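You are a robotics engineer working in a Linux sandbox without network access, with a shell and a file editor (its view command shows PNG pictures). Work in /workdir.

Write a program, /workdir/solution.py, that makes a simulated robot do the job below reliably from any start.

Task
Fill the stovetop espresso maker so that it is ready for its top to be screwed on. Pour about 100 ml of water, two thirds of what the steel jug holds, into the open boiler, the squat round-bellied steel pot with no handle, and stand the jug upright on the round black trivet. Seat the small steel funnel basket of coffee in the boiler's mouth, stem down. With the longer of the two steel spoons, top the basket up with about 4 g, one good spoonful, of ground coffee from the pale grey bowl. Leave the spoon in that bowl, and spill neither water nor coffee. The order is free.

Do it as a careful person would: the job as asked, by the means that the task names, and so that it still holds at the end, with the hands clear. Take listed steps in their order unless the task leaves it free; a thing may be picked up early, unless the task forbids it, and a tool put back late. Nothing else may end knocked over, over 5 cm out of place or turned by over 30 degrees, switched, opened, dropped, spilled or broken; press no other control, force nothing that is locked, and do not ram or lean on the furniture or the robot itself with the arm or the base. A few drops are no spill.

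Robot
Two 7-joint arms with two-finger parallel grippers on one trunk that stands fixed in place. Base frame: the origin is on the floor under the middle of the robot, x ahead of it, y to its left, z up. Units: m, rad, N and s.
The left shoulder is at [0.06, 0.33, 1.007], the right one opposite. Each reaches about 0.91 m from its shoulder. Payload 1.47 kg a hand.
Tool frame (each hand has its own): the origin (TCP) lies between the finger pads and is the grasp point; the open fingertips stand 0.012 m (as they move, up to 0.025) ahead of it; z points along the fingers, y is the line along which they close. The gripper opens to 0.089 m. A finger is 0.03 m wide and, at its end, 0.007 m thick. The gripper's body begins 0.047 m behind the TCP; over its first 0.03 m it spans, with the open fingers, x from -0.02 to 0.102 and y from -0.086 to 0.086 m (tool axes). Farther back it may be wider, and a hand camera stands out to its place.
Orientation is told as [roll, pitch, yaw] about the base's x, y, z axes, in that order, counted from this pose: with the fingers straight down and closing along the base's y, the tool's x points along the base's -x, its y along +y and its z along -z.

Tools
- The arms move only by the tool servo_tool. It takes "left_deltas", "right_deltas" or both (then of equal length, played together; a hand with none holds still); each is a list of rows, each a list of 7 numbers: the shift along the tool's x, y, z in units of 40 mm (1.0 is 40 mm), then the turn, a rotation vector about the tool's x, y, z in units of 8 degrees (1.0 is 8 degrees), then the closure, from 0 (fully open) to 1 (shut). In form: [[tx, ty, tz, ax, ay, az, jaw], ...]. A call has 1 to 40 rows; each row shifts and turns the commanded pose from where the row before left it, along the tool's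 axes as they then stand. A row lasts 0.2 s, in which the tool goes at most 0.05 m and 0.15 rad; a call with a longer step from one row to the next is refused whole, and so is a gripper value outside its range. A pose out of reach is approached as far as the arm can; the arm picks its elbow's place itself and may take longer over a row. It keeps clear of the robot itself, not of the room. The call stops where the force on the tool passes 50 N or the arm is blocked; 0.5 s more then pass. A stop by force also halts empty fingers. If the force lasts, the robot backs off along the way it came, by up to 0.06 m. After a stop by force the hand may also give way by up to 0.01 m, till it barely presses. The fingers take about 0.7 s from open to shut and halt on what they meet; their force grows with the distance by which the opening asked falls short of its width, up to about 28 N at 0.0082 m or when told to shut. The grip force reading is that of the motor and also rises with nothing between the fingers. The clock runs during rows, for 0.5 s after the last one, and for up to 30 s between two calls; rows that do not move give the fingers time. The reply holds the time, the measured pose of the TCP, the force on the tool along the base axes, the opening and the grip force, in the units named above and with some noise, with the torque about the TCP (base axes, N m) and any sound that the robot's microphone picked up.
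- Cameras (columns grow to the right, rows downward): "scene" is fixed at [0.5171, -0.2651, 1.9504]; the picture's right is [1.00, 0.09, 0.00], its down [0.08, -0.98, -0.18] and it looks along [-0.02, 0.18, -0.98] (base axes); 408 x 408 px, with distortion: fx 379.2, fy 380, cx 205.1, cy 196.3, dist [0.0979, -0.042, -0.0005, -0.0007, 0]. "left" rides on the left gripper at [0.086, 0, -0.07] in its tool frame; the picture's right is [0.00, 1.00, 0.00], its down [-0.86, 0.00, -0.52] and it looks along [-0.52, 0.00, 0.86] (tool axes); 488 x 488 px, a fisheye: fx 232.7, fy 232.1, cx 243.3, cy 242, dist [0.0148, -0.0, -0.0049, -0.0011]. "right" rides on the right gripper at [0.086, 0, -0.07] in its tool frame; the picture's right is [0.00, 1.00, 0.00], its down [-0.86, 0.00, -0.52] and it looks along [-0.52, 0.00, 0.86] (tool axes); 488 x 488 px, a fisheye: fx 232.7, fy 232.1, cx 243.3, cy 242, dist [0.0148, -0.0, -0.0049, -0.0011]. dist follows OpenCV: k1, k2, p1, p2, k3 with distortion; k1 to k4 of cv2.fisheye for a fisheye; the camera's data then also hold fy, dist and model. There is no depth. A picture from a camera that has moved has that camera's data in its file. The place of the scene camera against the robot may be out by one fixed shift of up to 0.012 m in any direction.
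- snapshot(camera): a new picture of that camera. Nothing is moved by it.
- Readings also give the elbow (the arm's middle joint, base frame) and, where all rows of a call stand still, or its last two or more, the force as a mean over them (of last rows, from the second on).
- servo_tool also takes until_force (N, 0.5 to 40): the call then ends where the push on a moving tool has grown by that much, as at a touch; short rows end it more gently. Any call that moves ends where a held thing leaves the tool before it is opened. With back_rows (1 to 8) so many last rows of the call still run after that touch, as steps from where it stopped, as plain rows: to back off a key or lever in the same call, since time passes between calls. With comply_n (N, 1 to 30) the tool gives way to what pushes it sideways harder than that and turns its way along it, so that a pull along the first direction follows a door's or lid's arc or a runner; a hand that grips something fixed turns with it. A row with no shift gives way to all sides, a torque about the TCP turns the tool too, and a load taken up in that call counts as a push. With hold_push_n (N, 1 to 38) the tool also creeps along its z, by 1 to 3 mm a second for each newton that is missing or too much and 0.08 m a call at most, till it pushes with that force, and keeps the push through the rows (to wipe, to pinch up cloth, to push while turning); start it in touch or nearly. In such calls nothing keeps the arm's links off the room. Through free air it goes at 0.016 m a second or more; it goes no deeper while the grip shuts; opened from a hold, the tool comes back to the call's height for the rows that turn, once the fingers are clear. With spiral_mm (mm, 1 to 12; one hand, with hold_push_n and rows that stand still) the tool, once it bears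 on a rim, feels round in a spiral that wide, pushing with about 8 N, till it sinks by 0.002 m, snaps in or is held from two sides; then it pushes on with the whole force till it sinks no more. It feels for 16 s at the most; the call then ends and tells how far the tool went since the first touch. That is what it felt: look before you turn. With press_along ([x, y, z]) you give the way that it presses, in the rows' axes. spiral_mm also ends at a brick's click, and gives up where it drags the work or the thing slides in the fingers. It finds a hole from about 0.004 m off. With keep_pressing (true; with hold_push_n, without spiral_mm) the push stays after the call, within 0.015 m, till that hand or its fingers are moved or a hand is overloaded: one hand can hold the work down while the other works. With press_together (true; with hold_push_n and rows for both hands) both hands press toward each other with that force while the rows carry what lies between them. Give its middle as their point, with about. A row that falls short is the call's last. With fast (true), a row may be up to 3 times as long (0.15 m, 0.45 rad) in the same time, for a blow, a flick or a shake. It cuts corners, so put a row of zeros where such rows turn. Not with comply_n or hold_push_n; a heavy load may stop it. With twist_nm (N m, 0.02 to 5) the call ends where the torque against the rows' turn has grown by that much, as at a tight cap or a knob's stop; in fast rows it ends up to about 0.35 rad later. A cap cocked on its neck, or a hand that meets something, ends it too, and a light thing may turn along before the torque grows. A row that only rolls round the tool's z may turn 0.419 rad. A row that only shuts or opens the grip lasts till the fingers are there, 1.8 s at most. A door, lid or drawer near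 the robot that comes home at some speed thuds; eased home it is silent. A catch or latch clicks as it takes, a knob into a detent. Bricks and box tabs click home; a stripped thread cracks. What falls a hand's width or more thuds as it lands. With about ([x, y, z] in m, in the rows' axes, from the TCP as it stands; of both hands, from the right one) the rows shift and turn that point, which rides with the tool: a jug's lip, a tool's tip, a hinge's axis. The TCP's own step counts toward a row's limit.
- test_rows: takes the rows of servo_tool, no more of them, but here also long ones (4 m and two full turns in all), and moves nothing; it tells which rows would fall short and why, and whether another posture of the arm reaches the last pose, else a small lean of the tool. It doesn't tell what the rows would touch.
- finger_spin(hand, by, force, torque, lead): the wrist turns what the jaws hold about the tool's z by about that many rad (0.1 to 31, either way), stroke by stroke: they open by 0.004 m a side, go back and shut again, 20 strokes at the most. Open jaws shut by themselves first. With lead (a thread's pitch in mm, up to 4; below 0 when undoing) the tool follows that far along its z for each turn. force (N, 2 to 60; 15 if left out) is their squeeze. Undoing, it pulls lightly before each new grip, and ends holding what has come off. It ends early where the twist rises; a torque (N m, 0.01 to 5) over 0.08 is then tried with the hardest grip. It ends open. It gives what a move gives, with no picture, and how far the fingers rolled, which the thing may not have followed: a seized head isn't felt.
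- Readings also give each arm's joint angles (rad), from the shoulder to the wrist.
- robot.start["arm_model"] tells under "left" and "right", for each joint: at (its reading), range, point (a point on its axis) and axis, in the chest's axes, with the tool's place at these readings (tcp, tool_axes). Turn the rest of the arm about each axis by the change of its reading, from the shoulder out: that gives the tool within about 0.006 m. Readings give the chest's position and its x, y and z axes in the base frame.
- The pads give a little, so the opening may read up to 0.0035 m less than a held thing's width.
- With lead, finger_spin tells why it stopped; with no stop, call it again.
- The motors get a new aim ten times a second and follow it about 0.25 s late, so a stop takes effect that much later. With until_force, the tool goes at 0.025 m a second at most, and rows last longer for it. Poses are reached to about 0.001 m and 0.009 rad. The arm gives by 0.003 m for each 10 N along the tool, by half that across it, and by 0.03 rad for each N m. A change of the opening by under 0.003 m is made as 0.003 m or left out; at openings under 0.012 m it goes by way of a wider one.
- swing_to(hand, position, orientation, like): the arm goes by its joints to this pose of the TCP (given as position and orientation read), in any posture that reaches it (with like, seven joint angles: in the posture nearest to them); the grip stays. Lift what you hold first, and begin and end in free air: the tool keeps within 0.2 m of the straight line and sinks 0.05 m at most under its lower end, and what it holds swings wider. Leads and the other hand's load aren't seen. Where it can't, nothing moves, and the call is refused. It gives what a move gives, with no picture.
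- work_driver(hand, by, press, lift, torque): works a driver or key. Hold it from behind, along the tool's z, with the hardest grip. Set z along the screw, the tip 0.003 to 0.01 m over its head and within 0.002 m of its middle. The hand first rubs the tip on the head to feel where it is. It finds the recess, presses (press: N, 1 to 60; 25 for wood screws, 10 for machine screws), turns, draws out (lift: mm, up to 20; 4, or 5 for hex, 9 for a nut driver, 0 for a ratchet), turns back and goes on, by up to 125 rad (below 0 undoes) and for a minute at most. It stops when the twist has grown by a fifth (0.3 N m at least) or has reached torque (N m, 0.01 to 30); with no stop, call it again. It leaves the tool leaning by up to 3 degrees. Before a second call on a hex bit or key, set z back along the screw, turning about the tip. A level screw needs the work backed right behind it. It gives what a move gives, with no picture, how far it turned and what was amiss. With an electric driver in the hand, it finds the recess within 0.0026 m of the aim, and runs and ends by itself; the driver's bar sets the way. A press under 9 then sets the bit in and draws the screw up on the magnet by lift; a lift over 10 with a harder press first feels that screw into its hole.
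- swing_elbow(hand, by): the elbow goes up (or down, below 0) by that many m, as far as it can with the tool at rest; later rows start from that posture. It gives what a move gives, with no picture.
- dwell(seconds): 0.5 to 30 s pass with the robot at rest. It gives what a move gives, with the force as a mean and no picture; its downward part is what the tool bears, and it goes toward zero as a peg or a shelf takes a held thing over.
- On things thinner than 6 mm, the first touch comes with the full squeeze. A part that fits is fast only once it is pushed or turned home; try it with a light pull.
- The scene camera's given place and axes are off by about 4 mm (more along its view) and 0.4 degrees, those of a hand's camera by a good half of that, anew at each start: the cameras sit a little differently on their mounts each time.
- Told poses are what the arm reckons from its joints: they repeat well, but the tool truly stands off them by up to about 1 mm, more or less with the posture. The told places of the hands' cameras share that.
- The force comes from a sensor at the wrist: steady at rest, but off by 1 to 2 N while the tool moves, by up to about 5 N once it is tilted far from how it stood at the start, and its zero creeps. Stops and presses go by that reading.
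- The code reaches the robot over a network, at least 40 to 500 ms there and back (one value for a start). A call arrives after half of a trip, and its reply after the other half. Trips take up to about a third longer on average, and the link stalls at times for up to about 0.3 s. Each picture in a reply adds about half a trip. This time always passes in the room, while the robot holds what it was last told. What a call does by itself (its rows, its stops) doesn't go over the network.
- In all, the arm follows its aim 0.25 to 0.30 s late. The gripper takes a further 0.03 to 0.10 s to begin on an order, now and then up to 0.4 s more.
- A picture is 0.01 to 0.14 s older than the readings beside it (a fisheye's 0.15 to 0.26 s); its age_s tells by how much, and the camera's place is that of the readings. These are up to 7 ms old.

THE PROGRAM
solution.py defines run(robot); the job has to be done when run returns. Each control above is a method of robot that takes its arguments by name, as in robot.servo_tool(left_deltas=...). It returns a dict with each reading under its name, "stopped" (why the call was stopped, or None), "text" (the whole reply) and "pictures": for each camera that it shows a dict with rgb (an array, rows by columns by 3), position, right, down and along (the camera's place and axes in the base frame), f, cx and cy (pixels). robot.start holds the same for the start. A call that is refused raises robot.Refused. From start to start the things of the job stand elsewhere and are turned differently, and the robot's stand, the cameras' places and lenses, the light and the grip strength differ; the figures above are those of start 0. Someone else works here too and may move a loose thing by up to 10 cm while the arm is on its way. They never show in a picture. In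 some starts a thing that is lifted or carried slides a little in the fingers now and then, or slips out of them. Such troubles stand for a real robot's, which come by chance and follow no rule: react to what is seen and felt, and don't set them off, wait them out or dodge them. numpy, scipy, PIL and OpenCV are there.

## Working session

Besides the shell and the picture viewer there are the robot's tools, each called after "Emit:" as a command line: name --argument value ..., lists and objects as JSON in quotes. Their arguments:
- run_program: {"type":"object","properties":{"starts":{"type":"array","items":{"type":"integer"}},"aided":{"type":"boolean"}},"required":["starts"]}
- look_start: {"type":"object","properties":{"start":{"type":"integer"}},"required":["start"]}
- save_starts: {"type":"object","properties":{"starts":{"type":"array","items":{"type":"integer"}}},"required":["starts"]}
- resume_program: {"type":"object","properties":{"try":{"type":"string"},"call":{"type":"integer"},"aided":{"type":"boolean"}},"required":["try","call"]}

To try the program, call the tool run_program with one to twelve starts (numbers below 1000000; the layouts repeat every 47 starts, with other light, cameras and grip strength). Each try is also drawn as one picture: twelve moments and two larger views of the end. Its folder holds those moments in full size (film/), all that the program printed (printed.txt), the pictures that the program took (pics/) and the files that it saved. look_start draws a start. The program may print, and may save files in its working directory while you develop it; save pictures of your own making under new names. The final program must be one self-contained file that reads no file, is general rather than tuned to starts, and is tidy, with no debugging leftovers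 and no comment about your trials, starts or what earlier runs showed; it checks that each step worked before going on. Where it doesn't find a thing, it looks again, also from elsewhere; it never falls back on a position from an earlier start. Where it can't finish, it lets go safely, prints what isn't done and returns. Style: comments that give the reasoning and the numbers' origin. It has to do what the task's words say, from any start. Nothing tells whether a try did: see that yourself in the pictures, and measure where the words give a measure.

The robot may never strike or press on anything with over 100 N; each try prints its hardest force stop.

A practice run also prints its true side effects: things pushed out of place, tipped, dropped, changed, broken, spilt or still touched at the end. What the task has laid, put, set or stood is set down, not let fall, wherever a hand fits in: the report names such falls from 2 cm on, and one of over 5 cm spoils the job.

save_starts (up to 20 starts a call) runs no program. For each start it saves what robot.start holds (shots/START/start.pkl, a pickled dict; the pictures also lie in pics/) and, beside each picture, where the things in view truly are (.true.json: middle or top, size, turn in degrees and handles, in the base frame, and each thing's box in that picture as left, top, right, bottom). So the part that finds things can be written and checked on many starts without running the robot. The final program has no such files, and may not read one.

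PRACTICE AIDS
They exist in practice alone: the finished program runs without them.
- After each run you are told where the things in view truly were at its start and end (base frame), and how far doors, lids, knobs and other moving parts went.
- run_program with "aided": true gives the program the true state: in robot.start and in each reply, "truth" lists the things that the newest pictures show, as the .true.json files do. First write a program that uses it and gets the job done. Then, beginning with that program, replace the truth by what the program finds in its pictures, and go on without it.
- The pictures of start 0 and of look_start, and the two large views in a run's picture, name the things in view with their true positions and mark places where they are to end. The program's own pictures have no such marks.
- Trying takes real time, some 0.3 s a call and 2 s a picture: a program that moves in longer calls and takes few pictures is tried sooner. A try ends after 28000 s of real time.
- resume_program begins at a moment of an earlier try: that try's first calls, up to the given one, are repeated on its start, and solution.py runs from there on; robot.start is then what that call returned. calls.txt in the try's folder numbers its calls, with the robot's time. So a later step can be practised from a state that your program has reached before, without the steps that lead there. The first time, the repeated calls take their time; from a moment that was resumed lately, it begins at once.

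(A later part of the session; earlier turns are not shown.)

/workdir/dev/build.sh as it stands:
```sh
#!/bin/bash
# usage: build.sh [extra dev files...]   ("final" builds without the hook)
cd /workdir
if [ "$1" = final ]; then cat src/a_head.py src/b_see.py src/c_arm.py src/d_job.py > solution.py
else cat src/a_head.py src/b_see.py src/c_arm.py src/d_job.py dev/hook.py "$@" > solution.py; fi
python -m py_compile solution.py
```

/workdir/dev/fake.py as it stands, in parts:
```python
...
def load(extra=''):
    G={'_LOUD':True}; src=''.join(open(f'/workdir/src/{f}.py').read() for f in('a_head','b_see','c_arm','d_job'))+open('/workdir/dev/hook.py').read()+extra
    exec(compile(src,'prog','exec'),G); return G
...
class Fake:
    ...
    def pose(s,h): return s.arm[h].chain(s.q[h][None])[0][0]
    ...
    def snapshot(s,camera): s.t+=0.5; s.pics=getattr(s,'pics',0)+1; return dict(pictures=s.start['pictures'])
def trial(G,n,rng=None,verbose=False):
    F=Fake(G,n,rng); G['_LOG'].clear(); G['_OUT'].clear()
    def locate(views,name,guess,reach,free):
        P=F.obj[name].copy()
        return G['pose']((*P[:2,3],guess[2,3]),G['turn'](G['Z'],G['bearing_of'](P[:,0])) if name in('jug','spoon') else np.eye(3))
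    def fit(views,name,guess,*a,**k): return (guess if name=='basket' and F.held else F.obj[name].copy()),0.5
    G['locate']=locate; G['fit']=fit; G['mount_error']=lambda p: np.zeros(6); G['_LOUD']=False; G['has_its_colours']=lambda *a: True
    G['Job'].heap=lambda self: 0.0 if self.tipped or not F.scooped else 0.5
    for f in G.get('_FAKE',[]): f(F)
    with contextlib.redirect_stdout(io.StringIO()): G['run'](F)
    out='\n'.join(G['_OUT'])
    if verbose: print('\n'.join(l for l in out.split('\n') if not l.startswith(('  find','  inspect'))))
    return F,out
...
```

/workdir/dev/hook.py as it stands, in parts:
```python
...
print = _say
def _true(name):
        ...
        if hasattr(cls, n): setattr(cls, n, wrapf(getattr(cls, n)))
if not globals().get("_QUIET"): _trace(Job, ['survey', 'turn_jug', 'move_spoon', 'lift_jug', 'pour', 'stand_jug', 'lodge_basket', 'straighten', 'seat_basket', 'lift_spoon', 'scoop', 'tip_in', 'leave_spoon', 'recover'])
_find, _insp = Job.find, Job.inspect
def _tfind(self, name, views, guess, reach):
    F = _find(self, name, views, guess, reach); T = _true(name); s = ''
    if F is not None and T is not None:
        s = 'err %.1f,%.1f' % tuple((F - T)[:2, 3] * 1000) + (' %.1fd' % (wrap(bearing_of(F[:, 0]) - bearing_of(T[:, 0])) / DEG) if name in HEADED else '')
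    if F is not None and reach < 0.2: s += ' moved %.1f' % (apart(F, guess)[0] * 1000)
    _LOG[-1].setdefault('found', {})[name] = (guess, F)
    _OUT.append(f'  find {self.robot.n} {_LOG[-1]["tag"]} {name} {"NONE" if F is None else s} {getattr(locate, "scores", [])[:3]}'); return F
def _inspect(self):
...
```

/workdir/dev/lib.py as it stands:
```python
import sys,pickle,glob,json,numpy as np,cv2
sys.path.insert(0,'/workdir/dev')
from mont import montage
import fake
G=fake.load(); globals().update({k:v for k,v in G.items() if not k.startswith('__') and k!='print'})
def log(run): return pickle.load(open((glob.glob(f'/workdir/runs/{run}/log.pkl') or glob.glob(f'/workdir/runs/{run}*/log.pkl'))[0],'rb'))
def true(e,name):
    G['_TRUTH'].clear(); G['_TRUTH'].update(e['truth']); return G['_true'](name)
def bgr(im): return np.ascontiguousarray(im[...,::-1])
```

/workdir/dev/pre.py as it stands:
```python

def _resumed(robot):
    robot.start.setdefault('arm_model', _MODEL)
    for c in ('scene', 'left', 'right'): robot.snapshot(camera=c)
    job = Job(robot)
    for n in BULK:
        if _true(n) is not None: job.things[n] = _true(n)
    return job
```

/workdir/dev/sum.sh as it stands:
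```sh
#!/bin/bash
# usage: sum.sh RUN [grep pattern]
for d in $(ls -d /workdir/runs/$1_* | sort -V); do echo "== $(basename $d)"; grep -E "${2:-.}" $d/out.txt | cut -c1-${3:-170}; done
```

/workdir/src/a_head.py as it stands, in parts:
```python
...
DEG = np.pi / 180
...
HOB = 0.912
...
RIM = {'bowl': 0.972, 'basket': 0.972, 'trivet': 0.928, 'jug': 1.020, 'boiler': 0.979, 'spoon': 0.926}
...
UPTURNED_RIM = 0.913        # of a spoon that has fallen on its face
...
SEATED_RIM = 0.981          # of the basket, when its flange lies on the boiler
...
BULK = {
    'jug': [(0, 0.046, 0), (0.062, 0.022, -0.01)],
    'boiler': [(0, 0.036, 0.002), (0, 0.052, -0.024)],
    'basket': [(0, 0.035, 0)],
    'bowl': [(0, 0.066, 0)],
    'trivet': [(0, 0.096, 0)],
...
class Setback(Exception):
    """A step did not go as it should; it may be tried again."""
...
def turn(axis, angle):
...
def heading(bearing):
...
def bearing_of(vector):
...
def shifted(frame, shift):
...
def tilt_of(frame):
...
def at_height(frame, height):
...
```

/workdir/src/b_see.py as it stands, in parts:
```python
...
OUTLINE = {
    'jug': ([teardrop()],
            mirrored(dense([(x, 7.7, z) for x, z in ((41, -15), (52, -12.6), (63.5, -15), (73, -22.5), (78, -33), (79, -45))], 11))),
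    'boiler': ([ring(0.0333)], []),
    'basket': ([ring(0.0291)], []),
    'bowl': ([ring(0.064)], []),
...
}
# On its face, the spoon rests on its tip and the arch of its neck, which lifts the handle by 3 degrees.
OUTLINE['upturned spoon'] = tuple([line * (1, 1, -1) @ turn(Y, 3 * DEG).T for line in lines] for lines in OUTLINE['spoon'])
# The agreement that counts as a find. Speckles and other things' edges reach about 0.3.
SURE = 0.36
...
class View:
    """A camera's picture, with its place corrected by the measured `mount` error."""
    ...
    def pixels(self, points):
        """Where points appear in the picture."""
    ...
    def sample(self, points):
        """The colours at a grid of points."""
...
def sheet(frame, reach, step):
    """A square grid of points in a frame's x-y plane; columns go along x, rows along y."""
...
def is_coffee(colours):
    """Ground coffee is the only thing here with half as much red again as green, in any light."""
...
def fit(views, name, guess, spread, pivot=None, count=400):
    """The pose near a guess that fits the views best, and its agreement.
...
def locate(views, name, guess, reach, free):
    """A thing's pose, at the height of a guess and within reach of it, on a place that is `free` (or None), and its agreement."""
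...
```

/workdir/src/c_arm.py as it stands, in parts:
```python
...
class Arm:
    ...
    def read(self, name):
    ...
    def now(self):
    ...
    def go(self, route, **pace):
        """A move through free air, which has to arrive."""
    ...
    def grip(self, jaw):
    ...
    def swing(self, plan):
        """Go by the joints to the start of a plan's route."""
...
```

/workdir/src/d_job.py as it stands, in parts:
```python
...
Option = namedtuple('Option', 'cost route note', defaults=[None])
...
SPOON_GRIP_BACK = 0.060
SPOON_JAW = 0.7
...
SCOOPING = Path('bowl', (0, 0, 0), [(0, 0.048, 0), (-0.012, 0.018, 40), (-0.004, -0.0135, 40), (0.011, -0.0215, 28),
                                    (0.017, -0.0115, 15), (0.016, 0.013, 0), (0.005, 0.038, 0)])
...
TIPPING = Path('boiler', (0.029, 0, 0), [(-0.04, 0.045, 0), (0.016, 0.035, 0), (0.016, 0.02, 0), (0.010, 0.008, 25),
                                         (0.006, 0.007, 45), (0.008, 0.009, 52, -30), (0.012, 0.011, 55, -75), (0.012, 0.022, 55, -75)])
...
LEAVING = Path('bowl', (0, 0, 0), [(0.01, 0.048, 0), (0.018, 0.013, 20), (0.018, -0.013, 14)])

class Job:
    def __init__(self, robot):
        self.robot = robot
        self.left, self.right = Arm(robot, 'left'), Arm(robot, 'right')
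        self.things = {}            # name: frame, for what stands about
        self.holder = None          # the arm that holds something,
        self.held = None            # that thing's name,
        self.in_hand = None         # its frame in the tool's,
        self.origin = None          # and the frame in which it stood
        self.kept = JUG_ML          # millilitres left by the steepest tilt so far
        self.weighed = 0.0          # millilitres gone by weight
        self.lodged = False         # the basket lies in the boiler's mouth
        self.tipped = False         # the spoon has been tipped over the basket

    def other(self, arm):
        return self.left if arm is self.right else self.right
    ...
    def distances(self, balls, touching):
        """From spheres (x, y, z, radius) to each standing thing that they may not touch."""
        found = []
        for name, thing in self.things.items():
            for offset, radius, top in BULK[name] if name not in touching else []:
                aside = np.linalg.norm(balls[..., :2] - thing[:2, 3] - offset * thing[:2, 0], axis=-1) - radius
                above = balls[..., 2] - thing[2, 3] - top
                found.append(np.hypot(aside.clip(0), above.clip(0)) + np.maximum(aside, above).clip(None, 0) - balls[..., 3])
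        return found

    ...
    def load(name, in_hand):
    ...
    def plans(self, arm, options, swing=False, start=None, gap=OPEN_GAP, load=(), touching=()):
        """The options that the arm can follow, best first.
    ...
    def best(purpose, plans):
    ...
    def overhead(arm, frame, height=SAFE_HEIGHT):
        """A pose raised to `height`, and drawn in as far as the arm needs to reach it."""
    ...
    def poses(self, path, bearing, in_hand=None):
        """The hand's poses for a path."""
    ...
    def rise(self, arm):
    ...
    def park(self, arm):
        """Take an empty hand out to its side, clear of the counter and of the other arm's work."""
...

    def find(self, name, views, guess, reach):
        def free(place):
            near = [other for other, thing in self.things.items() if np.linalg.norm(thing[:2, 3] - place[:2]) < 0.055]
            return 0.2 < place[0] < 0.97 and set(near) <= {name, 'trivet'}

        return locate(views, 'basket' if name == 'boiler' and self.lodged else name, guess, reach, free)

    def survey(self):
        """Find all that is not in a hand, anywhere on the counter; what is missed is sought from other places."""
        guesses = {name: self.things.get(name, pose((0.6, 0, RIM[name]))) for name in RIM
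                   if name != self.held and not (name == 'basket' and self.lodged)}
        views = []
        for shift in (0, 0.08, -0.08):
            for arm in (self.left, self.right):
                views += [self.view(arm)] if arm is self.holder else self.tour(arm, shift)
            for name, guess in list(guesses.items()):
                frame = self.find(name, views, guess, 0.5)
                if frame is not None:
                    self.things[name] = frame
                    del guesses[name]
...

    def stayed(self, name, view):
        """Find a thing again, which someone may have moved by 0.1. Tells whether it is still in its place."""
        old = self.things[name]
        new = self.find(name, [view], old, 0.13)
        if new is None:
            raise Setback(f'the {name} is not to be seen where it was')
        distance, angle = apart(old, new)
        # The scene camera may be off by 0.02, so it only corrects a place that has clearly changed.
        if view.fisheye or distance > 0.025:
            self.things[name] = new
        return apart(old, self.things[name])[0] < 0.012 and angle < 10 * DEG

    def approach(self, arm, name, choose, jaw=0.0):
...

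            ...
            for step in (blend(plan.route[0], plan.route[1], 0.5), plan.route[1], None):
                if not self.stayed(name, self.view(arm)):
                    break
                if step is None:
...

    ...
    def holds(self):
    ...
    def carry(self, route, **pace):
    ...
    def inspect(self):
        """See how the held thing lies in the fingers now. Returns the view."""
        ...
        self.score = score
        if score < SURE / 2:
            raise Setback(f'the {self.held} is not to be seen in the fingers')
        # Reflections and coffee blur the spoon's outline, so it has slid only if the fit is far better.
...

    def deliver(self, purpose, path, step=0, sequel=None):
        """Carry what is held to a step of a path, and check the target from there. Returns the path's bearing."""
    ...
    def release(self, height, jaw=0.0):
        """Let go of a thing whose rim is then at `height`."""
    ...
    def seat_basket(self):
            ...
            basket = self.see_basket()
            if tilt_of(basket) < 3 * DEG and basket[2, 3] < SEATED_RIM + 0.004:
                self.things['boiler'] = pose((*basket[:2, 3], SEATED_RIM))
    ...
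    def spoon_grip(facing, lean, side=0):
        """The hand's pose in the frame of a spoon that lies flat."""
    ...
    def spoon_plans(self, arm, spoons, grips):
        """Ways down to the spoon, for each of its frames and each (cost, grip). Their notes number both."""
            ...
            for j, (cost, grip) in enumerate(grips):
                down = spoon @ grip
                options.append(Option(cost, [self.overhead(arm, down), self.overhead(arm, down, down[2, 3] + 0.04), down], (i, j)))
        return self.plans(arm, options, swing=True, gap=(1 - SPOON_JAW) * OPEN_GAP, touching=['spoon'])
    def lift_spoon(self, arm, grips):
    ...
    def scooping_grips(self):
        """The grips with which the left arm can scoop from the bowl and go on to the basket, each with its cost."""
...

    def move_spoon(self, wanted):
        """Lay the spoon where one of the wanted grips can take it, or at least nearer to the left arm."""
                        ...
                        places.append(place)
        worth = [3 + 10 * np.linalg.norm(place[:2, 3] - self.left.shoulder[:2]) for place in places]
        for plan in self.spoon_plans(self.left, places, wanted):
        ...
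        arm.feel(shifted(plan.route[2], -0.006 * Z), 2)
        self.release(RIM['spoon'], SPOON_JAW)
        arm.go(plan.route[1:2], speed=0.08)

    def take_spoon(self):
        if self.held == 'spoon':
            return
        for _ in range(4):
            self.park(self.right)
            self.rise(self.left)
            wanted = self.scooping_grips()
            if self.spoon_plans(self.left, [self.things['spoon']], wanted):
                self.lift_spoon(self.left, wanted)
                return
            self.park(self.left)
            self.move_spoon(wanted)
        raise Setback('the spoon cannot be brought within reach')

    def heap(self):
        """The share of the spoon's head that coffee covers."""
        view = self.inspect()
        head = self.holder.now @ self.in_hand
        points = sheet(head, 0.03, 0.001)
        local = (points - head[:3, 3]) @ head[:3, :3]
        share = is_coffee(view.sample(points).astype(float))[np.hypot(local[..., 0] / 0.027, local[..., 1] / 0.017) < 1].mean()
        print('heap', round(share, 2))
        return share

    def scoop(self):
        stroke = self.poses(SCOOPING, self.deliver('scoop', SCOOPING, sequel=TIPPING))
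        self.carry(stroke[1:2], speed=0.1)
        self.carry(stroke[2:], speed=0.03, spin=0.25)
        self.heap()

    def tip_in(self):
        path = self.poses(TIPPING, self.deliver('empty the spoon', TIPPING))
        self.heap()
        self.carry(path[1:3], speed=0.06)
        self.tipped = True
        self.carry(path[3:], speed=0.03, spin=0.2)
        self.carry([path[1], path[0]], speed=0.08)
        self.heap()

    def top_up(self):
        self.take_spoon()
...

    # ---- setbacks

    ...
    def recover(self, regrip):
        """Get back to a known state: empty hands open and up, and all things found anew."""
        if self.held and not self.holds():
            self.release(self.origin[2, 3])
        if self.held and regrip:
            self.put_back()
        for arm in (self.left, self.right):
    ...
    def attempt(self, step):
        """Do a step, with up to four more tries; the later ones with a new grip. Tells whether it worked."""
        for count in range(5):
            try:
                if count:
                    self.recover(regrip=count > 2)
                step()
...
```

```bash
cd /workdir; python - <<'P'
def rep(a,b):
    global s
    assert s.count(a)==1,(s.count(a),a); s=s.replace(a,b)
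p='src/b_see.py'; s=open(p).read()
rep("""# On its face, the spoon rests on its tip and the arch of its neck, which lifts the handle by 3 degrees.
OUTLINE['upturned spoon'] = tuple([line * (1, 1, -1) @ turn(Y, 3 * DEG).T for line in lines] for lines in OUTLINE['spoon'])
""","""OUTLINE['upturned spoon'] = tuple([line * (1, 1, -1) for line in lines] for lines in OUTLINE['spoon'])
""")
open(p,'w').write(s)
p='src/d_job.py'; s=open(p).read()
rep("""        self.tipped = False         # the spoon has been tipped over the basket
""","""        self.tipped = False         # the spoon has been tipped over the basket
        self.fallen = None          # what has last left the fingers without being set down
""")
rep("""    def find(self, name, views, guess, reach):
        def free(place):""","""    def find(self, name, views, guess, reach):
        \"\"\"A thing's frame within reach of a guess (or None), and how sure that is.\"\"\"
        def free(place):""")
rep("""        return locate(views, 'basket' if name == 'boiler' and self.lodged else name, guess, reach, free)
""","""        if name == 'boiler' and self.lodged:
            return locate(views, 'basket', guess, reach, free)
        return locate(views, 'upturned spoon' if name == 'spoon' and upturned(guess) else name, guess, reach, free)
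""")
rep("""                frame = self.find(name, views, guess, 0.5)
""","""                heights = (RIM[name], UPTURNED_RIM) if name == self.fallen == 'spoon' else (guess[2, 3],)
                frame, _ = max((self.find(name, views, at_height(guess, height), 0.5) for height in heights), key=lambda pair: pair[1])
""")
rep("""        new = self.find(name, [view], old, 0.13)
""","""        new, _ = self.find(name, [view], old, 0.13)
""")
rep("""

class Job:
""","""
# The share of the spoon's head that looks brown: 0.5 and more with a spoonful, under 0.1 when it is empty.
HEAPED = 0.3


def upturned(spoon):
    return spoon[2, 3] < (RIM['spoon'] + UPTURNED_RIM) / 2


class Job:
""")
rep("""                down = spoon @ grip
""","""                # On its face, the spoon has its neck on the hob and is taken further back.
                down = at_height(spoon, RIM['spoon']) @ shifted(grip, -0.018 * X * upturned(spoon))
""")
a=s.index("    def move_spoon(self, wanted):"); b=s.index("        worth = [3 + 10 *")
s=s[:a]+'''    def free_places(self, height):
        """Frames in which the spoon would lie clear of everything else."""
        places = []
        for x in (0.52, 0.60, 0.68):
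            for y in (-0.14, -0.04, 0.06, 0.2, 0.34):
                for bearing in self.left.away(np.array([x, y])) + np.array([-50, 0, 50, 115, 180, -115]) * DEG:
                    place = pose((x, y, height) + SPOON_GRIP_BACK * heading(bearing), turn(Z, bearing))
                    if np.min(self.distances(np.array(self.load('spoon', place)), ['spoon'])) > 0.035:
                        places.append(place)
        return places

    def move_spoon(self, wanted):
        """Lay the spoon where one of the wanted grips can take it, or at least nearer to the left arm."""
        places = self.free_places(self.things['spoon'][2, 3])
'''+s[b:]
rep("""        self.release(RIM['spoon'], SPOON_JAW)
        arm.go(plan.route[1:2], speed=0.08)
""","""        self.release(place[2, 3], SPOON_JAW)
        arm.go(plan.route[1:2], speed=0.08)

    def roll_spoon_over(self):
        \"\"\"Stand an upturned spoon's head on its edge, two thirds of the way over, and let it sink on to its back.

        The hand cannot go all the way round with it, as it would end under the hob.
        \"\"\"
        arm, options = self.holder, []
        self.rise(arm)
        for place in self.free_places(HOB + 0.025):
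            for dip, roll in ((35, 120), (35, -120), (45, 120), (45, -120)):
                down = place @ pose((0, 0, 0), turn(Y, dip * DEG) @ turn(X, roll * DEG)) @ np.linalg.inv(self.in_hand)
                away = shifted(down, -0.09 * heading(bearing_of(down[:, 2])))
                options.append(Option(dip / 100, [self.overhead(arm, down), shifted(down, 0.03 * Z), down, away]))
        plan = self.best('turn the spoon over', self.plans(arm, options, swing=True, gap=0.03))
        arm.swing(plan)
        self.carry(plan.route[1:2], speed=0.1)
        self.carry(plan.route[2:3], speed=0.04)
        self.fallen = self.held
        self.release(RIM['spoon'], 0.66)
        arm.go(plan.route[3:], speed=0.04)
        self.survey()
""")
a=s.index("    def take_spoon(self):"); b=s.index("    # ---- setbacks")
s=s[:a]+'''    def take_spoon(self):
        """Get the spoon into the left hand, hollow side up and in a grip that can scoop."""
        for _ in range(8):
            if self.held == 'spoon':
                if not upturned(self.origin):
                    return
                self.roll_spoon_over()
            self.park(self.right)
            self.rise(self.left)
            spoon = self.things['spoon']
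            # The nearer the hand lies along the handle, the less it swings as it rolls the spoon.
            wanted = [(0, self.spoon_grip(0, 62))] if upturned(spoon) else self.scooping_grips()
            if self.spoon_plans(self.left, [spoon], wanted):
                self.lift_spoon(self.left, wanted)
            else:
                self.park(self.left)
                self.move_spoon(wanted)
        raise Setback('the spoon cannot be brought within reach')

    def heaped(self):
        """Whether there is coffee on the spoon."""
        view = self.inspect()
        head = self.holder.now @ self.in_hand
        points = sheet(head, 0.03, 0.001)
        local = (points - head[:3, 3]) @ head[:3, :3]
        share = is_coffee(view.sample(points).astype(float))[np.hypot(local[..., 0] / 0.027, local[..., 1] / 0.017) < 1].mean()
        print('heap', round(share, 2))
        return share > HEAPED

    def scoop(self):
        stroke = self.poses(SCOOPING, self.deliver('scoop', SCOOPING, sequel=TIPPING))
        self.carry(stroke[1:2], speed=0.1)
        self.carry(stroke[2:], speed=0.03, spin=0.25)
        if not self.heaped():
            raise Setback('the spoon came up empty')

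    def tip_in(self):
        path = self.poses(TIPPING, self.deliver('empty the spoon', TIPPING))
        self.carry(path[1:3], speed=0.06)
        self.tipped = True
        self.carry(path[3:], speed=0.03, spin=0.2)
        self.carry([path[1], path[0]], speed=0.08)
        if self.heaped():
            raise Setback('the coffee has stayed on the spoon')

    def top_up(self):
        self.take_spoon()
        if not self.heaped() and not self.tipped:
            self.scoop()
        self.tip_in()

    def leave_spoon(self):
        arm = self.left
        self.take_spoon()
        self.carry(self.poses(LEAVING, self.deliver('leave the spoon', LEAVING))[1:], speed=0.04)
        laid = arm.now @ self.in_hand
        self.release(RIM['spoon'], 0.8)
        del self.things['spoon']
        arm.go([self.overhead(arm, arm.now, arm.now[2, 3] + 0.05)], speed=0.05)
        arm.grip(0.0)
        score = fit([self.view(arm)], 'spoon', laid, (0.005, 0.005, 0.003, 8 * DEG, 4 * DEG, 5 * DEG))[1]
        print('left', round(score, 2))
        if score < 0.75 * SURE:
            self.fallen = 'spoon'
            raise Setback('the spoon is not to be seen in the bowl')

'''+s[b:]
rep("""        if self.held and not self.holds():
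            self.release(self.origin[2, 3])
        if self.held and regrip:""","""        if self.held and not self.holds():
            self.fallen = self.held
            self.release(self.origin[2, 3])
        if self.held and regrip:""")
rep("""        if score < SURE / 2:
            raise Setback(f'the {self.held} is not to be seen in the fingers')""","""        if score < SURE / 2:
            raise Setback(f'the {self.held} is not to be seen in the fingers')""")
rep("tilt_of(basket) < 3 * DEG","tilt_of(basket) < 4 * DEG")
open(p,'w').write(s)
p='dev/hook.py'; s=open(p).read()
rep("F = _find(self, name, views, guess, reach); T","R = _find(self, name, views, guess, reach); F = R[0]; T")
rep("""[:3]}'); return F""","""[:3]}'); return R""")
rep("'move_spoon',","'move_spoon', 'roll_spoon_over',")
open(p,'w').write(s)
p='dev/fake.py'; s=open(p).read()
rep("else np.eye(3))\n","else np.eye(3)),0.5\n")
rep("G['Job'].heap=lambda self: 0.0 if self.tipped or not F.scooped else 0.5","G['Job'].heaped=lambda self: F.scooped and not self.tipped")
open(p,'w').write(s)
P
python dev/fake.py 0 2 21 2>&1 | cut -c1-170
cat > dev/r14.py <<'P'
def _run(robot):
    job=_resumed(robot); job.lodged=True; del job.things['basket']; job.things['boiler']=at_height(job.things['boiler'],SEATED_RIM); job.fallen='spoon'
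    job.things['jug']=_true('jug')
    job.survey()
    job.attempt(job.top_up) and job.attempt(job.leave_spoon); job.attempt(job.finish)
P
dev/model.sh 21; dev/build.sh dev/model.py dev/pre.py dev/r14.py; sed -n 160,168p runs/036_start21/calls.txt
```

```text
prog:1451: UserWarning: Gimbal lock detected. Setting third angle to zero since it is not possible to uniquely determine all angles.
0  robot 369s pics 45 cpu 6s turns 1 moves 0 [] []
2  robot 378s pics 45 cpu 8s turns 0 moves 1 [] []
21  robot 411s pics 48 cpu 7s turns 1 moves 1 [] ['move the spoon: cost 2.54']
160 327.2 s servo_tool
161 328.5 s servo_tool
162 330.9 s servo_tool
163 333.3 s servo_tool
164 335.1 s servo_tool
165 337.4 s servo_tool
166 339.7 s swing_to
167 345.0 s swing_to
168 345.4 s snapshot
```

Emit:
resume_program --try "036_start21" --call 165 --aided true

```text
start 21: the program ran to its end; ended at 354 s after 10 calls; force stops 0; side effects: coffee spoon was dropped, not set down; picture: runs/047_start21/film.png
truly, at the start (base frame, m): steel milk jug middle [0.51, -0.231, 0.965], turned 18.0 degrees; espresso maker boiler middle [0.553, -0.071, 0.944], turned 28.0 degrees; trivet top [0.709, -0.382, 0.928], turned 101.0 degrees; coffee funnel basket middle [0.402, 0.103, 0.941], turned -141.0 degrees; moka pot top [0.553, -0.071, 0.914], turned 28.0 degrees; spoon middle [0.767, -0.123, 0.921], turned -83.0 degrees; cereal bowl middle [0.804, 0.067, 0.942], turned -73.0 degrees
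truly, at the end (base frame, m): steel milk jug middle [0.698, -0.365, 0.983], turned 119.0 degrees; espresso maker boiler middle [0.553, -0.071, 0.944], turned 28.0 degrees; trivet top [0.709, -0.382, 0.928], turned 101.0 degrees; coffee funnel basket middle [0.553, -0.072, 0.948], turned -103.0 degrees; moka pot top [0.553, -0.071, 0.914], turned 28.0 degrees; spoon middle [0.632, -0.085, 0.919], turned -93.0 degrees; cereal bowl middle [0.804, 0.067, 0.942], turned -73.0 degrees
truly, parts that move: espresso maker lid turns from 0 (shut) to 108 (open) degrees: -0 at the start, -0 to -0 on the way, -0 at the end; oven temperature dial turns from 0 (shut) to 260 (open) degrees: 0 at the start, 0 to 0 on the way, 0 at the end; oven mode dial turns from 0 (shut) to 270 (open) degrees: 0 at the start, 0 to 0 on the way, 0 at the end
KeyError: 'left'
```

```bash
cd /workdir; dev/sum.sh 047 'spoon|heap|left |Setback|Error|stopped' 150
```

```text
== 047_start21
KeyError: 'left'
```

```bash
cd /workdir; cat > dev/pre.py <<'P'

def _resumed(robot):
    robot.start.setdefault('arm_model', _MODEL)
    robot.start['pictures'] = {c: robot.snapshot(camera=c)['pictures'][c] for c in ('scene', 'left', 'right')}
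    job = Job(robot)
    for n in BULK:
        if _true(n) is not None: job.things[n] = _true(n)
    return job
P
dev/build.sh dev/model.py dev/pre.py dev/r14.py
```

```text
(no output)
```

Emit:
resume_program --try "036_start21" --call 165 --aided true

```text
start 21: the program ran to its end; ended at 594 s after 89 calls; force stops 0; side effects: coffee spoon was dropped, not set down; picture: runs/048_start21/film.png
truly, at the start (base frame, m): steel milk jug middle [0.51, -0.231, 0.965], turned 18.0 degrees; espresso maker boiler middle [0.553, -0.071, 0.944], turned 28.0 degrees; trivet top [0.709, -0.382, 0.928], turned 101.0 degrees; coffee funnel basket middle [0.402, 0.103, 0.941], turned -141.0 degrees; moka pot top [0.553, -0.071, 0.914], turned 28.0 degrees; spoon middle [0.767, -0.123, 0.921], turned -83.0 degrees; cereal bowl middle [0.804, 0.067, 0.942], turned -73.0 degrees
truly, at the end (base frame, m): steel milk jug middle [0.698, -0.365, 0.983], turned 119.0 degrees; espresso maker boiler middle [0.553, -0.071, 0.944], turned 28.0 degrees; trivet top [0.709, -0.382, 0.928], turned 101.0 degrees; coffee funnel basket middle [0.553, -0.072, 0.948], turned -103.0 degrees; moka pot top [0.553, -0.071, 0.914], turned 28.0 degrees; spoon middle [0.632, -0.085, 0.919], turned -93.0 degrees; cereal bowl middle [0.804, 0.067, 0.942], turned -73.0 degrees
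truly, parts that move: espresso maker lid turns from 0 (shut) to 108 (open) degrees: -0 at the start, -0 to -0 on the way, -0 at the end; oven temperature dial turns from 0 (shut) to 260 (open) degrees: 0 at the start, 0 to 0 on the way, 0 at the end; oven mode dial turns from 0 (shut) to 270 (open) degrees: 0 at the start, 0 to 0 on the way, 0 at the end
```

```bash
cd /workdir; dev/sum.sh 048 'spoon|heap|left |Setback|Error|stopped' 150
```

```text
== 048_start21
  find 17 _run_module_as_main/survey/tour spoon err -5.4,0.4 -4.7d [0.39, 0.19, 0.17]
  find 17 _run_module_as_main/survey/tour spoon err 0.1,1.4 -1.8d [0.52, 0.44, 0.23]
   plan move the spoon: cost 4.49 q [ 1.   0.3 -0.3  1.6  0.9  0.5 -0.5] -> [ 0.9  0.5 -0.1  1.7  1.5  0.3 -1.2]
   plan take the spoon: cost 5.22 q [ 0.   0.4  0.1  1.2  0.9  1.6 -1.2] -> [ 0.1  0.7  0.1  1.4  0.9  1.4 -1.5]
  find 20 move_spoon/lift_spoon/approach spoon NONE [0.34, 0.31, 0.28]
Setback: the spoon is not to be seen where it was.
  find 34 recover/survey/tour spoon err -1.5,4.2 -2.6d [0.37, 0.19, 0.17]
  find 34 recover/survey/tour spoon err -0.2,1.5 -1.7d [0.53, 0.45, 0.29]
   plan move the spoon: cost 4.48 q [ 1.   0.3 -0.3  1.6  0.9  0.5 -0.5] -> [ 0.9  0.5 -0.1  1.7  1.5  0.3 -1.2]
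   plan take the spoon: cost 5.22 q [ 0.   0.4  0.1  1.2  0.9  1.6 -1.2] -> [ 0.1  0.7  0.1  1.4  0.9  1.4 -1.5]
  find 37 move_spoon/lift_spoon/approach spoon NONE [0.35, 0.33, 0.27]
Setback: the spoon is not to be seen where it was.
  find 51 recover/survey/tour spoon err -1.4,4.1 -2.6d [0.36, 0.18, 0.16]
  find 51 recover/survey/tour spoon err -0.2,1.3 -1.9d [0.52, 0.44, 0.29]
   plan move the spoon: cost 4.49 q [ 1.   0.3 -0.3  1.6  0.9  0.5 -0.5] -> [ 0.9  0.5 -0.1  1.7  1.5  0.3 -1.2]
   plan take the spoon: cost 5.24 q [ 0.   0.4  0.1  1.2  0.9  1.6 -1.2] -> [ 0.1  0.7  0.1  1.4  0.9  1.4 -1.5]
  find 54 move_spoon/lift_spoon/approach spoon NONE [0.34, 0.31, 0.29]
Setback: the spoon is not to be seen where it was.
  find 68 recover/survey/tour spoon err -1.6,3.9 -2.7d [0.36, 0.33, 0.19]
  find 68 recover/survey/tour spoon err 0.0,1.5 -1.8d [0.52, 0.44, 0.29]
   plan move the spoon: cost 4.48 q [ 1.   0.3 -0.3  1.6  0.9  0.5 -0.5] -> [ 0.9  0.5 -0.1  1.7  1.5  0.3 -1.2]
   plan take the spoon: cost 5.22 q [ 0.   0.4  0.1  1.2  0.9  1.6 -1.2] -> [ 0.1  0.7  0.1  1.4  0.9  1.4 -1.5]
  find 71 move_spoon/lift_spoon/approach spoon NONE [0.35, 0.3, 0.28]
Setback: the spoon is not to be seen where it was.
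  find 85 recover/survey/tour spoon err -1.6,3.7 -2.5d [0.37, 0.3, 0.16]
  find 85 recover/survey/tour spoon err 0.0,1.6 -1.6d [0.54, 0.46, 0.26]
   plan move the spoon: cost 4.48 q [ 1.   0.3 -0.3  1.6  0.9  0.5 -0.5] -> [ 0.9  0.5 -0.1  1.7  1.5  0.3 -1.2]
   plan take the spoon: cost 5.22 q [ 0.   0.4  0.1  1.2  0.9  1.6 -1.2] -> [ 0.1  0.7  0.1  1.4  0.9  1.4 -1.5]
  find 88 move_spoon/lift_spoon/approach spoon NONE [0.35, 0.3, 0.23]
Setback: the spoon is not to be seen where it was.
```

```bash
cd /workdir; cat > tmp/t1.py <<'P'
import sys; sys.path.insert(0,'dev')
from lib import *
ims=[]
L=log('048')
for e in L[1:]:
    if e['n'] in (20,):
        v=View(e['pic']); im=bgr(v.rgb); F=e['found']['spoon'][0]; print(e['cam'])
        for l in sum(OUTLINE['upturned spoon'],[]):
            for p in v.pixels(l@F[:3,:3].T+F[:3,3])[::4]: cv2.circle(im,tuple(p.round().astype(int)),1,(0,255,0),-1)
        ims.append(im)
ims.append(cv2.resize(bgr(L[1]['pic']['rgb']),(488,488)))
cv2.imwrite('tmp/a.png',np.hstack(ims[:3]))
P
python tmp/t1.py
```

```text
right
```

View /workdir/tmp/a.png

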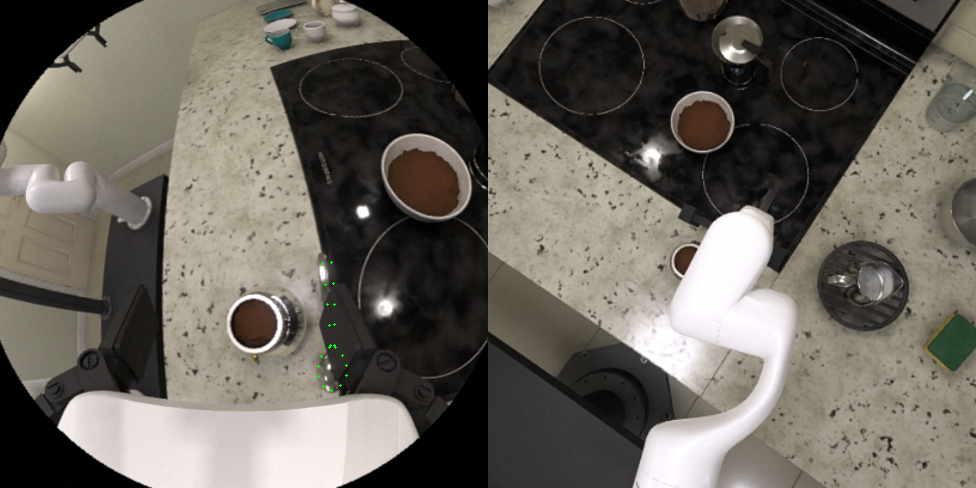

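```bash
cd /workdir; python - <<'P'
def rep(a,b):
    global s
    assert s.count(a)==1,(s.count(a),a); s=s.replace(a,b)
p='src/d_job.py'; s=open(p).read()
rep('''    def stayed(self, name, view):
        """Find a thing again, which someone may have moved by 0.1. Tells whether it is still in its place."""''',
'''    def stayed(self, name, view, last_look=True):
        """Find a thing again, which someone may have moved by 0.1. Tells whether it is still in its place."""''')
rep('''        if new is None:
            raise Setback(f'the {name} is not to be seen where it was')
''','''        if new is None:
            # On the way to it, a finger may hide it.
            if not last_look:
                return True
            raise Setback(f'the {name} is not to be seen where it was')
''')
rep("if not self.stayed(name, self.view(arm)):\n                    break","if not self.stayed(name, self.view(arm), last_look=step is None):\n                    break")
rep("""        found = []
        for index, cost, margin in zip(able""","""        costs += self.chance.uniform(0, self.variety, len(costs))
        found = []
        for index, cost, margin in zip(able""")
rep("""        self.fallen = None          # what has last left the fingers without being set down
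""","""        self.fallen = None          # what has last left the fingers without being set down
        self.variety = 0.0          # how much chance adds to a plan's cost, so that a new try goes another way
        self.chance = np.random.default_rng(0)
""")
rep("""        for count in range(5):
            try:
""","""        for count in range(5):
            self.variety = 0.2 * count
            try:
""")
open(p,'w').write(s)
P
dev/build.sh dev/model.py dev/pre.py dev/r14.py
```

```text
(no output)
```

Emit:
resume_program --try "036_start21" --call 165 --aided true

```text
start 21: the program ran to its end; ended at 648 s after 119 calls; force stops 0; side effects: coffee spoon was dropped, not set down; picture: runs/049_start21/film.png
truly, at the start (base frame, m): steel milk jug middle [0.51, -0.231, 0.965], turned 18.0 degrees; espresso maker boiler middle [0.553, -0.071, 0.944], turned 28.0 degrees; trivet top [0.709, -0.382, 0.928], turned 101.0 degrees; coffee funnel basket middle [0.402, 0.103, 0.941], turned -141.0 degrees; moka pot top [0.553, -0.071, 0.914], turned 28.0 degrees; spoon middle [0.767, -0.123, 0.921], turned -83.0 degrees; cereal bowl middle [0.804, 0.067, 0.942], turned -73.0 degrees
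truly, at the end (base frame, m): steel milk jug middle [0.698, -0.365, 0.983], turned 119.0 degrees; espresso maker boiler middle [0.553, -0.071, 0.944], turned 28.0 degrees; trivet top [0.709, -0.382, 0.928], turned 101.0 degrees; coffee funnel basket middle [0.553, -0.072, 0.948], turned -103.0 degrees; moka pot top [0.553, -0.071, 0.914], turned 28.0 degrees; spoon middle [0.632, -0.085, 0.919], turned -93.0 degrees; cereal bowl middle [0.804, 0.067, 0.942], turned -73.0 degrees
truly, parts that move: espresso maker lid turns from 0 (shut) to 108 (open) degrees: -0 at the start, -0 to -0 on the way, -0 at the end; oven temperature dial turns from 0 (shut) to 260 (open) degrees: 0 at the start, 0 to 0 on the way, 0 at the end; oven mode dial turns from 0 (shut) to 270 (open) degrees: 0 at the start, 0 to 0 on the way, 0 at the end
```

```bash
cd /workdir; dev/sum.sh 049 'spoon|heap|left |Setback|Error|stopped' 150
```

```text
== 049_start21
  find 17 _run_module_as_main/survey/tour spoon err -5.3,1.0 -4.3d [0.39, 0.24, 0.19]
  find 17 _run_module_as_main/survey/tour spoon err -0.3,1.2 -1.6d [0.53, 0.45, 0.26]
   plan move the spoon: cost 4.49 q [ 1.   0.3 -0.3  1.6  0.9  0.5 -0.5] -> [ 0.9  0.5 -0.1  1.7  1.5  0.3 -1.2]
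   plan take the spoon: cost 5.23 q [ 0.   0.4  0.1  1.2  0.9  1.6 -1.2] -> [ 0.1  0.7  0.1  1.4  0.9  1.4 -1.5]
  find 20 move_spoon/lift_spoon/approach spoon NONE [0.35, 0.31, 0.27]
  find 22 move_spoon/lift_spoon/approach spoon NONE [0.26, 0.26, 0.26]
  find 24 move_spoon/lift_spoon/approach spoon NONE [0.29, 0.23, 0.23]
Setback: the spoon is not to be seen where it was.
  find 40 recover/survey/tour spoon err -2.1,4.0 -2.6d [0.38, 0.3, 0.18]
  find 40 recover/survey/tour spoon err -0.1,1.6 -1.6d [0.54, 0.46, 0.29]
   plan move the spoon: cost 4.47 q [ 0.7  0.3  0.2  1.6  0.7  0.4 -0.4] -> [ 0.4  0.6  0.5  1.7  1.2  0.1 -1.1]
   plan take the spoon: cost 5.19 q [ 0.   0.4  0.1  1.2  0.9  1.6 -1.2] -> [ 0.1  0.7  0.1  1.4  0.9  1.4 -1.5]
  find 43 move_spoon/lift_spoon/approach spoon NONE [0.34, 0.32, 0.28]
  find 45 move_spoon/lift_spoon/approach spoon NONE [0.27, 0.25, 0.24]
  find 47 move_spoon/lift_spoon/approach spoon NONE [0.3, 0.28, 0.22]
Setback: the spoon is not to be seen where it was.
  find 63 recover/survey/tour spoon err -2.2,4.2 -2.6d [0.38, 0.33, 0.19]
  find 63 recover/survey/tour spoon err -0.4,1.8 -1.7d [0.53, 0.45, 0.29]
   plan move the spoon: cost 4.67 q [ 0.7  0.3  0.2  1.6  0.7  0.4 -0.4] -> [ 0.4  0.6  0.5  1.7  1.2  0.1 -1.1]
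   plan take the spoon: cost 5.36 q [ 0.6  0.5 -0.8  1.2  1.3  1.8 -1.3] -> [ 0.5  0.8 -0.7  1.3  1.4  1.7 -1.6]
  find 66 move_spoon/lift_spoon/approach spoon NONE [0.34, 0.3, 0.27]
  find 68 move_spoon/lift_spoon/approach spoon NONE [0.26, 0.25, 0.25]
  find 70 move_spoon/lift_spoon/approach spoon NONE [0.29, 0.28, 0.23]
Setback: the spoon is not to be seen where it was.
  find 86 recover/survey/tour spoon err -2.0,4.1 -2.7d [0.37, 0.33, 0.3]
  find 86 recover/survey/tour spoon err -0.1,2.0 -1.7d [0.53, 0.45, 0.26]
   plan move the spoon: cost 4.90 q [ 1.3  0.4 -0.7  1.6  1.1  0.6 -0.6] -> [ 1.2  0.6 -0.5  1.7  1.7  0.4 -1.2]
   plan take the spoon: cost 5.41 q [ 0.3  0.5 -0.4  1.2  1.1  1.7 -1.3] -> [ 0.3  0.7 -0.3  1.3  1.1  1.5 -1.6]
  find 89 move_spoon/lift_spoon/approach spoon NONE [0.34, 0.31, 0.23]
  find 91 move_spoon/lift_spoon/approach spoon NONE [0.26, 0.26, 0.25]
  find 93 move_spoon/lift_spoon/approach spoon NONE [0.31, 0.29, 0.22]
Setback: the spoon is not to be seen where it was.
  find 109 recover/survey/tour spoon err -1.1,3.3 -2.3d [0.37, 0.19, 0.16]
  find 109 recover/survey/tour spoon err 0.0,1.8 -1.7d [0.53, 0.45, 0.23]
   plan move the spoon: cost 5.37 q [ 0.7  0.3  0.2  1.6  0.7  0.4 -0.4] -> [ 0.4  0.6  0.5  1.7  1.2  0.1 -1.1]
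   plan take the spoon: cost 5.55 q [ 0.3  0.5 -0.4  1.2  1.1  1.7 -1.3] -> [ 0.3  0.7 -0.3  1.3  1.1  1.5 -1.6]
  find 112 move_spoon/lift_spoon/approach spoon err -0.1,0.4 4.5d moved 1.4 [0.36, 0.31, 0.28]
  find 114 move_spoon/lift_spoon/approach spoon NONE [0.26, 0.25, 0.24]
  find 116 move_spoon/lift_spoon/approach spoon NONE [0.29, 0.23, 0.22]
Setback: the spoon is not to be seen where it was.
```

```bash
cd /workdir; cat > tmp/t1.py <<'P'
import sys; sys.path.insert(0,'dev')
from lib import *
ims=[]
L=log('049')
for e in L[1:]:
    if e['n'] in (22,24):
        v=View(e['pic']); im=bgr(v.rgb); F=e['found']['spoon'][0]; print(e['cam'],e['reply']['right_orientation'],e['reply']['right_position'])
        for l in sum(OUTLINE['upturned spoon'],[]):
            for p in v.pixels(l@F[:3,:3].T+F[:3,3])[::3]: cv2.circle(im,tuple(p.round().astype(int)),1,(0,255,0),-1)
        ims.append(im)
cv2.imwrite('tmp/a.png',np.hstack(ims[:3]))
P
python tmp/t1.py
```

```text
right [-0.607, 0.78, -2.103] [0.6251, -0.073, 1.0537]
right [-0.597, 0.777, -2.094] [0.6467, -0.0719, 0.9773]
```

View /workdir/tmp/a.png

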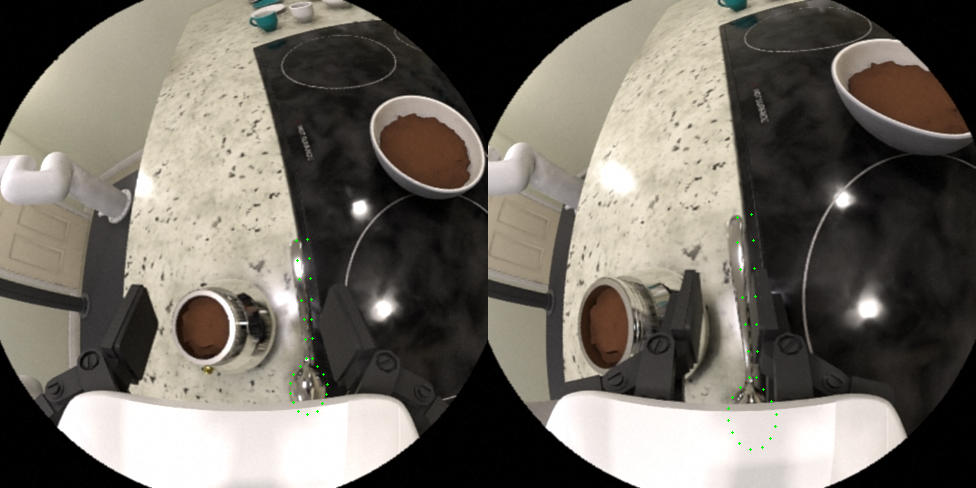

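```bash
cd /workdir; python - <<'P'
def rep(a,b):
    global s
    assert s.count(a)==1,(s.count(a),a); s=s.replace(a,b)
p='src/d_job.py'; s=open(p).read()
rep("def stayed(self, name, view, last_look=True):","def stayed(self, name, view, needed=True):")
rep('''            # On the way to it, a finger may hide it.
            if not last_look:
                return True
''','''            if not needed:
                return True
''')
rep("""                if not self.stayed(name, self.view(arm), last_look=step is None):
""","""                # The hand may hide a thing on the way. The spoon cannot be knocked over, so the pinch itself may be the test.
                if not self.stayed(name, self.view(arm), needed=step is None and name != 'spoon'):
""")
open(p,'w').write(s)
p='src/b_see.py'; s=open(p).read()
rep("""OUTLINE['upturned spoon'] = tuple([line * (1, 1, -1) for line in lines] for lines in OUTLINE['spoon'])
""","""# On its face, the spoon rests on its tip and the arch of its neck, which lifts the handle by 3 degrees.
OUTLINE['upturned spoon'] = tuple([line * (1, 1, -1) @ turn(Y, 3 * DEG).T for line in lines] for lines in OUTLINE['spoon'])
""")
open(p,'w').write(s)
P
dev/build.sh dev/model.py dev/pre.py dev/r14.py
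```

```text
(no output)
```

Emit:
resume_program --try "036_start21" --call 165 --aided true

```text
start 21: the program ran to its end; ended at 682 s after 139 calls; force stops 0; side effects: coffee spoon was dropped, not set down; picture: runs/050_start21/film.png
truly, at the start (base frame, m): steel milk jug middle [0.51, -0.231, 0.965], turned 18.0 degrees; espresso maker boiler middle [0.553, -0.071, 0.944], turned 28.0 degrees; trivet top [0.709, -0.382, 0.928], turned 101.0 degrees; coffee funnel basket middle [0.402, 0.103, 0.941], turned -141.0 degrees; moka pot top [0.553, -0.071, 0.914], turned 28.0 degrees; spoon middle [0.767, -0.123, 0.921], turned -83.0 degrees; cereal bowl middle [0.804, 0.067, 0.942], turned -73.0 degrees
truly, at the end (base frame, m): steel milk jug middle [0.698, -0.365, 0.983], turned 119.0 degrees; espresso maker boiler middle [0.548, -0.073, 0.944], turned 26.0 degrees; trivet top [0.709, -0.382, 0.928], turned 101.0 degrees; coffee funnel basket middle [0.549, -0.074, 0.948], turned -105.0 degrees; moka pot top [0.548, -0.073, 0.914], turned 26.0 degrees; spoon middle [0.63, -0.085, 0.919], turned -88.0 degrees; cereal bowl middle [0.804, 0.067, 0.942], turned -73.0 degrees
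truly, parts that move: espresso maker lid turns from 0 (shut) to 108 (open) degrees: -0 at the start, -0 to -0 on the way, -0 at the end; oven temperature dial turns from 0 (shut) to 260 (open) degrees: 0 at the start, 0 to 0 on the way, 0 at the end; oven mode dial turns from 0 (shut) to 270 (open) degrees: 0 at the start, 0 to 0 on the way, 0 at the end
```

```bash
cd /workdir; dev/sum.sh 050 'spoon|heap|left |Setback|Error|stopped' 130 | head -70
```

```text
== 050_start21
  find 17 _run_module_as_main/survey/tour spoon err -5.5,1.0 -4.4d [0.39, 0.19, 0.18]
  find 17 _run_module_as_main/survey/tour spoon err -0.0,1.5 -0.6d [0.52, 0.44, 0.26]
   plan move the spoon: cost 4.58 q [ 1.   0.3 -0.3  1.6  0.9  0.5 -0.5] -> [ 0.9  0.5 -0.1  1.7  1.5  0.3 -1.2]
   plan take the spoon: cost 5.41 q [ 0.   0.4  0.1  1.2  0.9  1.6 -1.2] -> [ 0.1  0.7  0.1  1.3  0.9  1.4 -1.5]
  find 20 move_spoon/lift_spoon/approach spoon NONE [0.32, 0.31, 0.29]
  find 22 move_spoon/lift_spoon/approach spoon NONE [0.26, 0.26, 0.25]
  find 24 move_spoon/lift_spoon/approach spoon NONE [0.26, 0.26, 0.22]
Setback: the spoon is not in the fingers (opening 0.000).
  find 46 recover/survey/tour spoon err -6.6,0.5 -5.2d [0.4, 0.32, 0.19]
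  find 46 recover/survey/tour spoon err -0.3,1.6 -1.2d [0.49, 0.41, 0.26]
   plan move the spoon: cost 4.46 q [ 0.7  0.3  0.2  1.6  0.7  0.4 -0.4] -> [ 0.4  0.6  0.5  1.7  1.2  0.1 -1.1]
   plan take the spoon: cost 5.11 q [ 0.3  0.5 -0.4  1.2  1.1  1.8 -1.3] -> [ 0.3  0.8 -0.3  1.2  1.1  1.6 -1.6]
  find 49 move_spoon/lift_spoon/approach spoon NONE [0.33, 0.29, 0.28]
  find 51 move_spoon/lift_spoon/approach spoon NONE [0.27, 0.26, 0.25]
  find 53 move_spoon/lift_spoon/approach spoon err 14.9,50.3 -3.2d moved 51.1 [0.36, 0.21, 0.21]
   plan take the spoon: cost 4.21 q [ 0.7  0.5 -0.8  1.2  1.3  1.8 -1.3] -> [ 0.5  0.9 -0.7  1.1  1.4  1.7 -1.5]
  find 57 move_spoon/lift_spoon/approach spoon err 68.4,107.3 144.9d moved 78.2 [0.37, 0.32, 0.28]
Setback: there is no way to take the spoon.
  find 71 recover/survey/tour spoon NONE [0.32, 0.29, 0.25]
  find 71 recover/survey/tour spoon err -0.4,2.2 -1.0d [0.41, 0.28, 0.23]
   plan move the spoon: cost 4.61 q [ 0.7  0.3  0.2  1.6  0.7  0.4 -0.4] -> [ 0.4  0.6  0.5  1.7  1.2  0.1 -1.1]
   plan take the spoon: cost 5.25 q [ 0.   0.4  0.1  1.2  0.9  1.7 -1.3] -> [ 0.1  0.8  0.1  1.2  0.9  1.5 -1.5]
  find 74 move_spoon/lift_spoon/approach spoon NONE [0.33, 0.3, 0.28]
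  find 76 move_spoon/lift_spoon/approach spoon NONE [0.27, 0.26, 0.25]
  find 78 move_spoon/lift_spoon/approach spoon err 13.9,52.4 -3.6d moved 52.2 [0.38, 0.23, 0.22]
   plan take the spoon: cost 4.37 q [-0.2  0.5  0.6  1.3  0.7  1.5 -1.1] -> [-0.1  0.9  0.5  1.2  0.6  1.3 -1.3]
  find 82 move_spoon/lift_spoon/approach spoon err 67.9,107.7 145.1d moved 77.3 [0.37, 0.29, 0.28]
Setback: there is no way to take the spoon.
  find 96 recover/survey/tour spoon NONE [0.33, 0.25, 0.16]
  find 96 recover/survey/tour spoon err 0.1,1.8 -0.9d [0.41, 0.28, 0.25]
   plan move the spoon: cost 5.23 q [-0.   0.5  1.   1.6 -0.1  0.3  0.1] -> [ 0.1  0.7  0.8  1.9 -0.2 -0.1  0. ]
   plan take the spoon: cost 5.82 q [-0.3  0.5  0.6  1.3  0.7  1.6 -1.2] -> [-0.2  0.8  0.5  1.3  0.6  1.3 -1.4]
  find 99 move_spoon/lift_spoon/approach spoon NONE [0.33, 0.31, 0.29]
  find 101 move_spoon/lift_spoon/approach spoon NONE [0.25, 0.25, 0.25]
  find 103 move_spoon/lift_spoon/approach spoon err 14.0,51.3 -3.6d moved 51.4 [0.38, 0.23, 0.21]
   plan take the spoon: cost 4.69 q [ 0.4  0.5 -0.4  1.2  1.1  1.7 -1.3] -> [ 0.4  0.9 -0.3  1.1  1.2  1.5 -1.5]
  find 107 move_spoon/lift_spoon/approach spoon NONE [0.34, 0.32, 0.29]
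  find 109 move_spoon/lift_spoon/approach spoon err 74.1,121.6 157.7d moved 92.5 [0.37, 0.31, 0.27]
Setback: there is no way to take the spoon.
  find 124 recover/survey/tour spoon NONE [0.32, 0.3, 0.24]
  find 124 recover/survey/tour spoon err -0.0,1.7 -0.8d [0.41, 0.3, 0.27]
   plan move the spoon: cost 5.24 q [ 0.7  0.3  0.2  1.6  0.7  0.4 -0.4] -> [ 0.4  0.6  0.5  1.7  1.2  0.1 -1.1]
   plan take the spoon: cost 5.62 q [ 0.   0.4  0.1  1.2  0.9  1.7 -1.3] -> [ 0.1  0.8  0.1  1.2  0.9  1.5 -1.5]
  find 127 move_spoon/lift_spoon/approach spoon NONE [0.32, 0.31, 0.29]
  find 129 move_spoon/lift_spoon/approach spoon NONE [0.26, 0.26, 0.24]
  find 131 move_spoon/lift_spoon/approach spoon err 14.6,47.1 -3.1d moved 47.7 [0.38, 0.22, 0.21]
   plan take the spoon: cost 4.91 q [-0.2  0.5  0.6  1.3  0.7  1.5 -1.1] -> [-0.1  0.9  0.5  1.2  0.6  1.3 -1.3]
  find 135 move_spoon/lift_spoon/approach spoon NONE [0.33, 0.3, 0.28]
  find 137 move_spoon/lift_spoon/approach spoon err 72.9,118.9 158.3d moved 92.5 [0.37, 0.27, 0.24]
Setback: there is no way to take the spoon.
```

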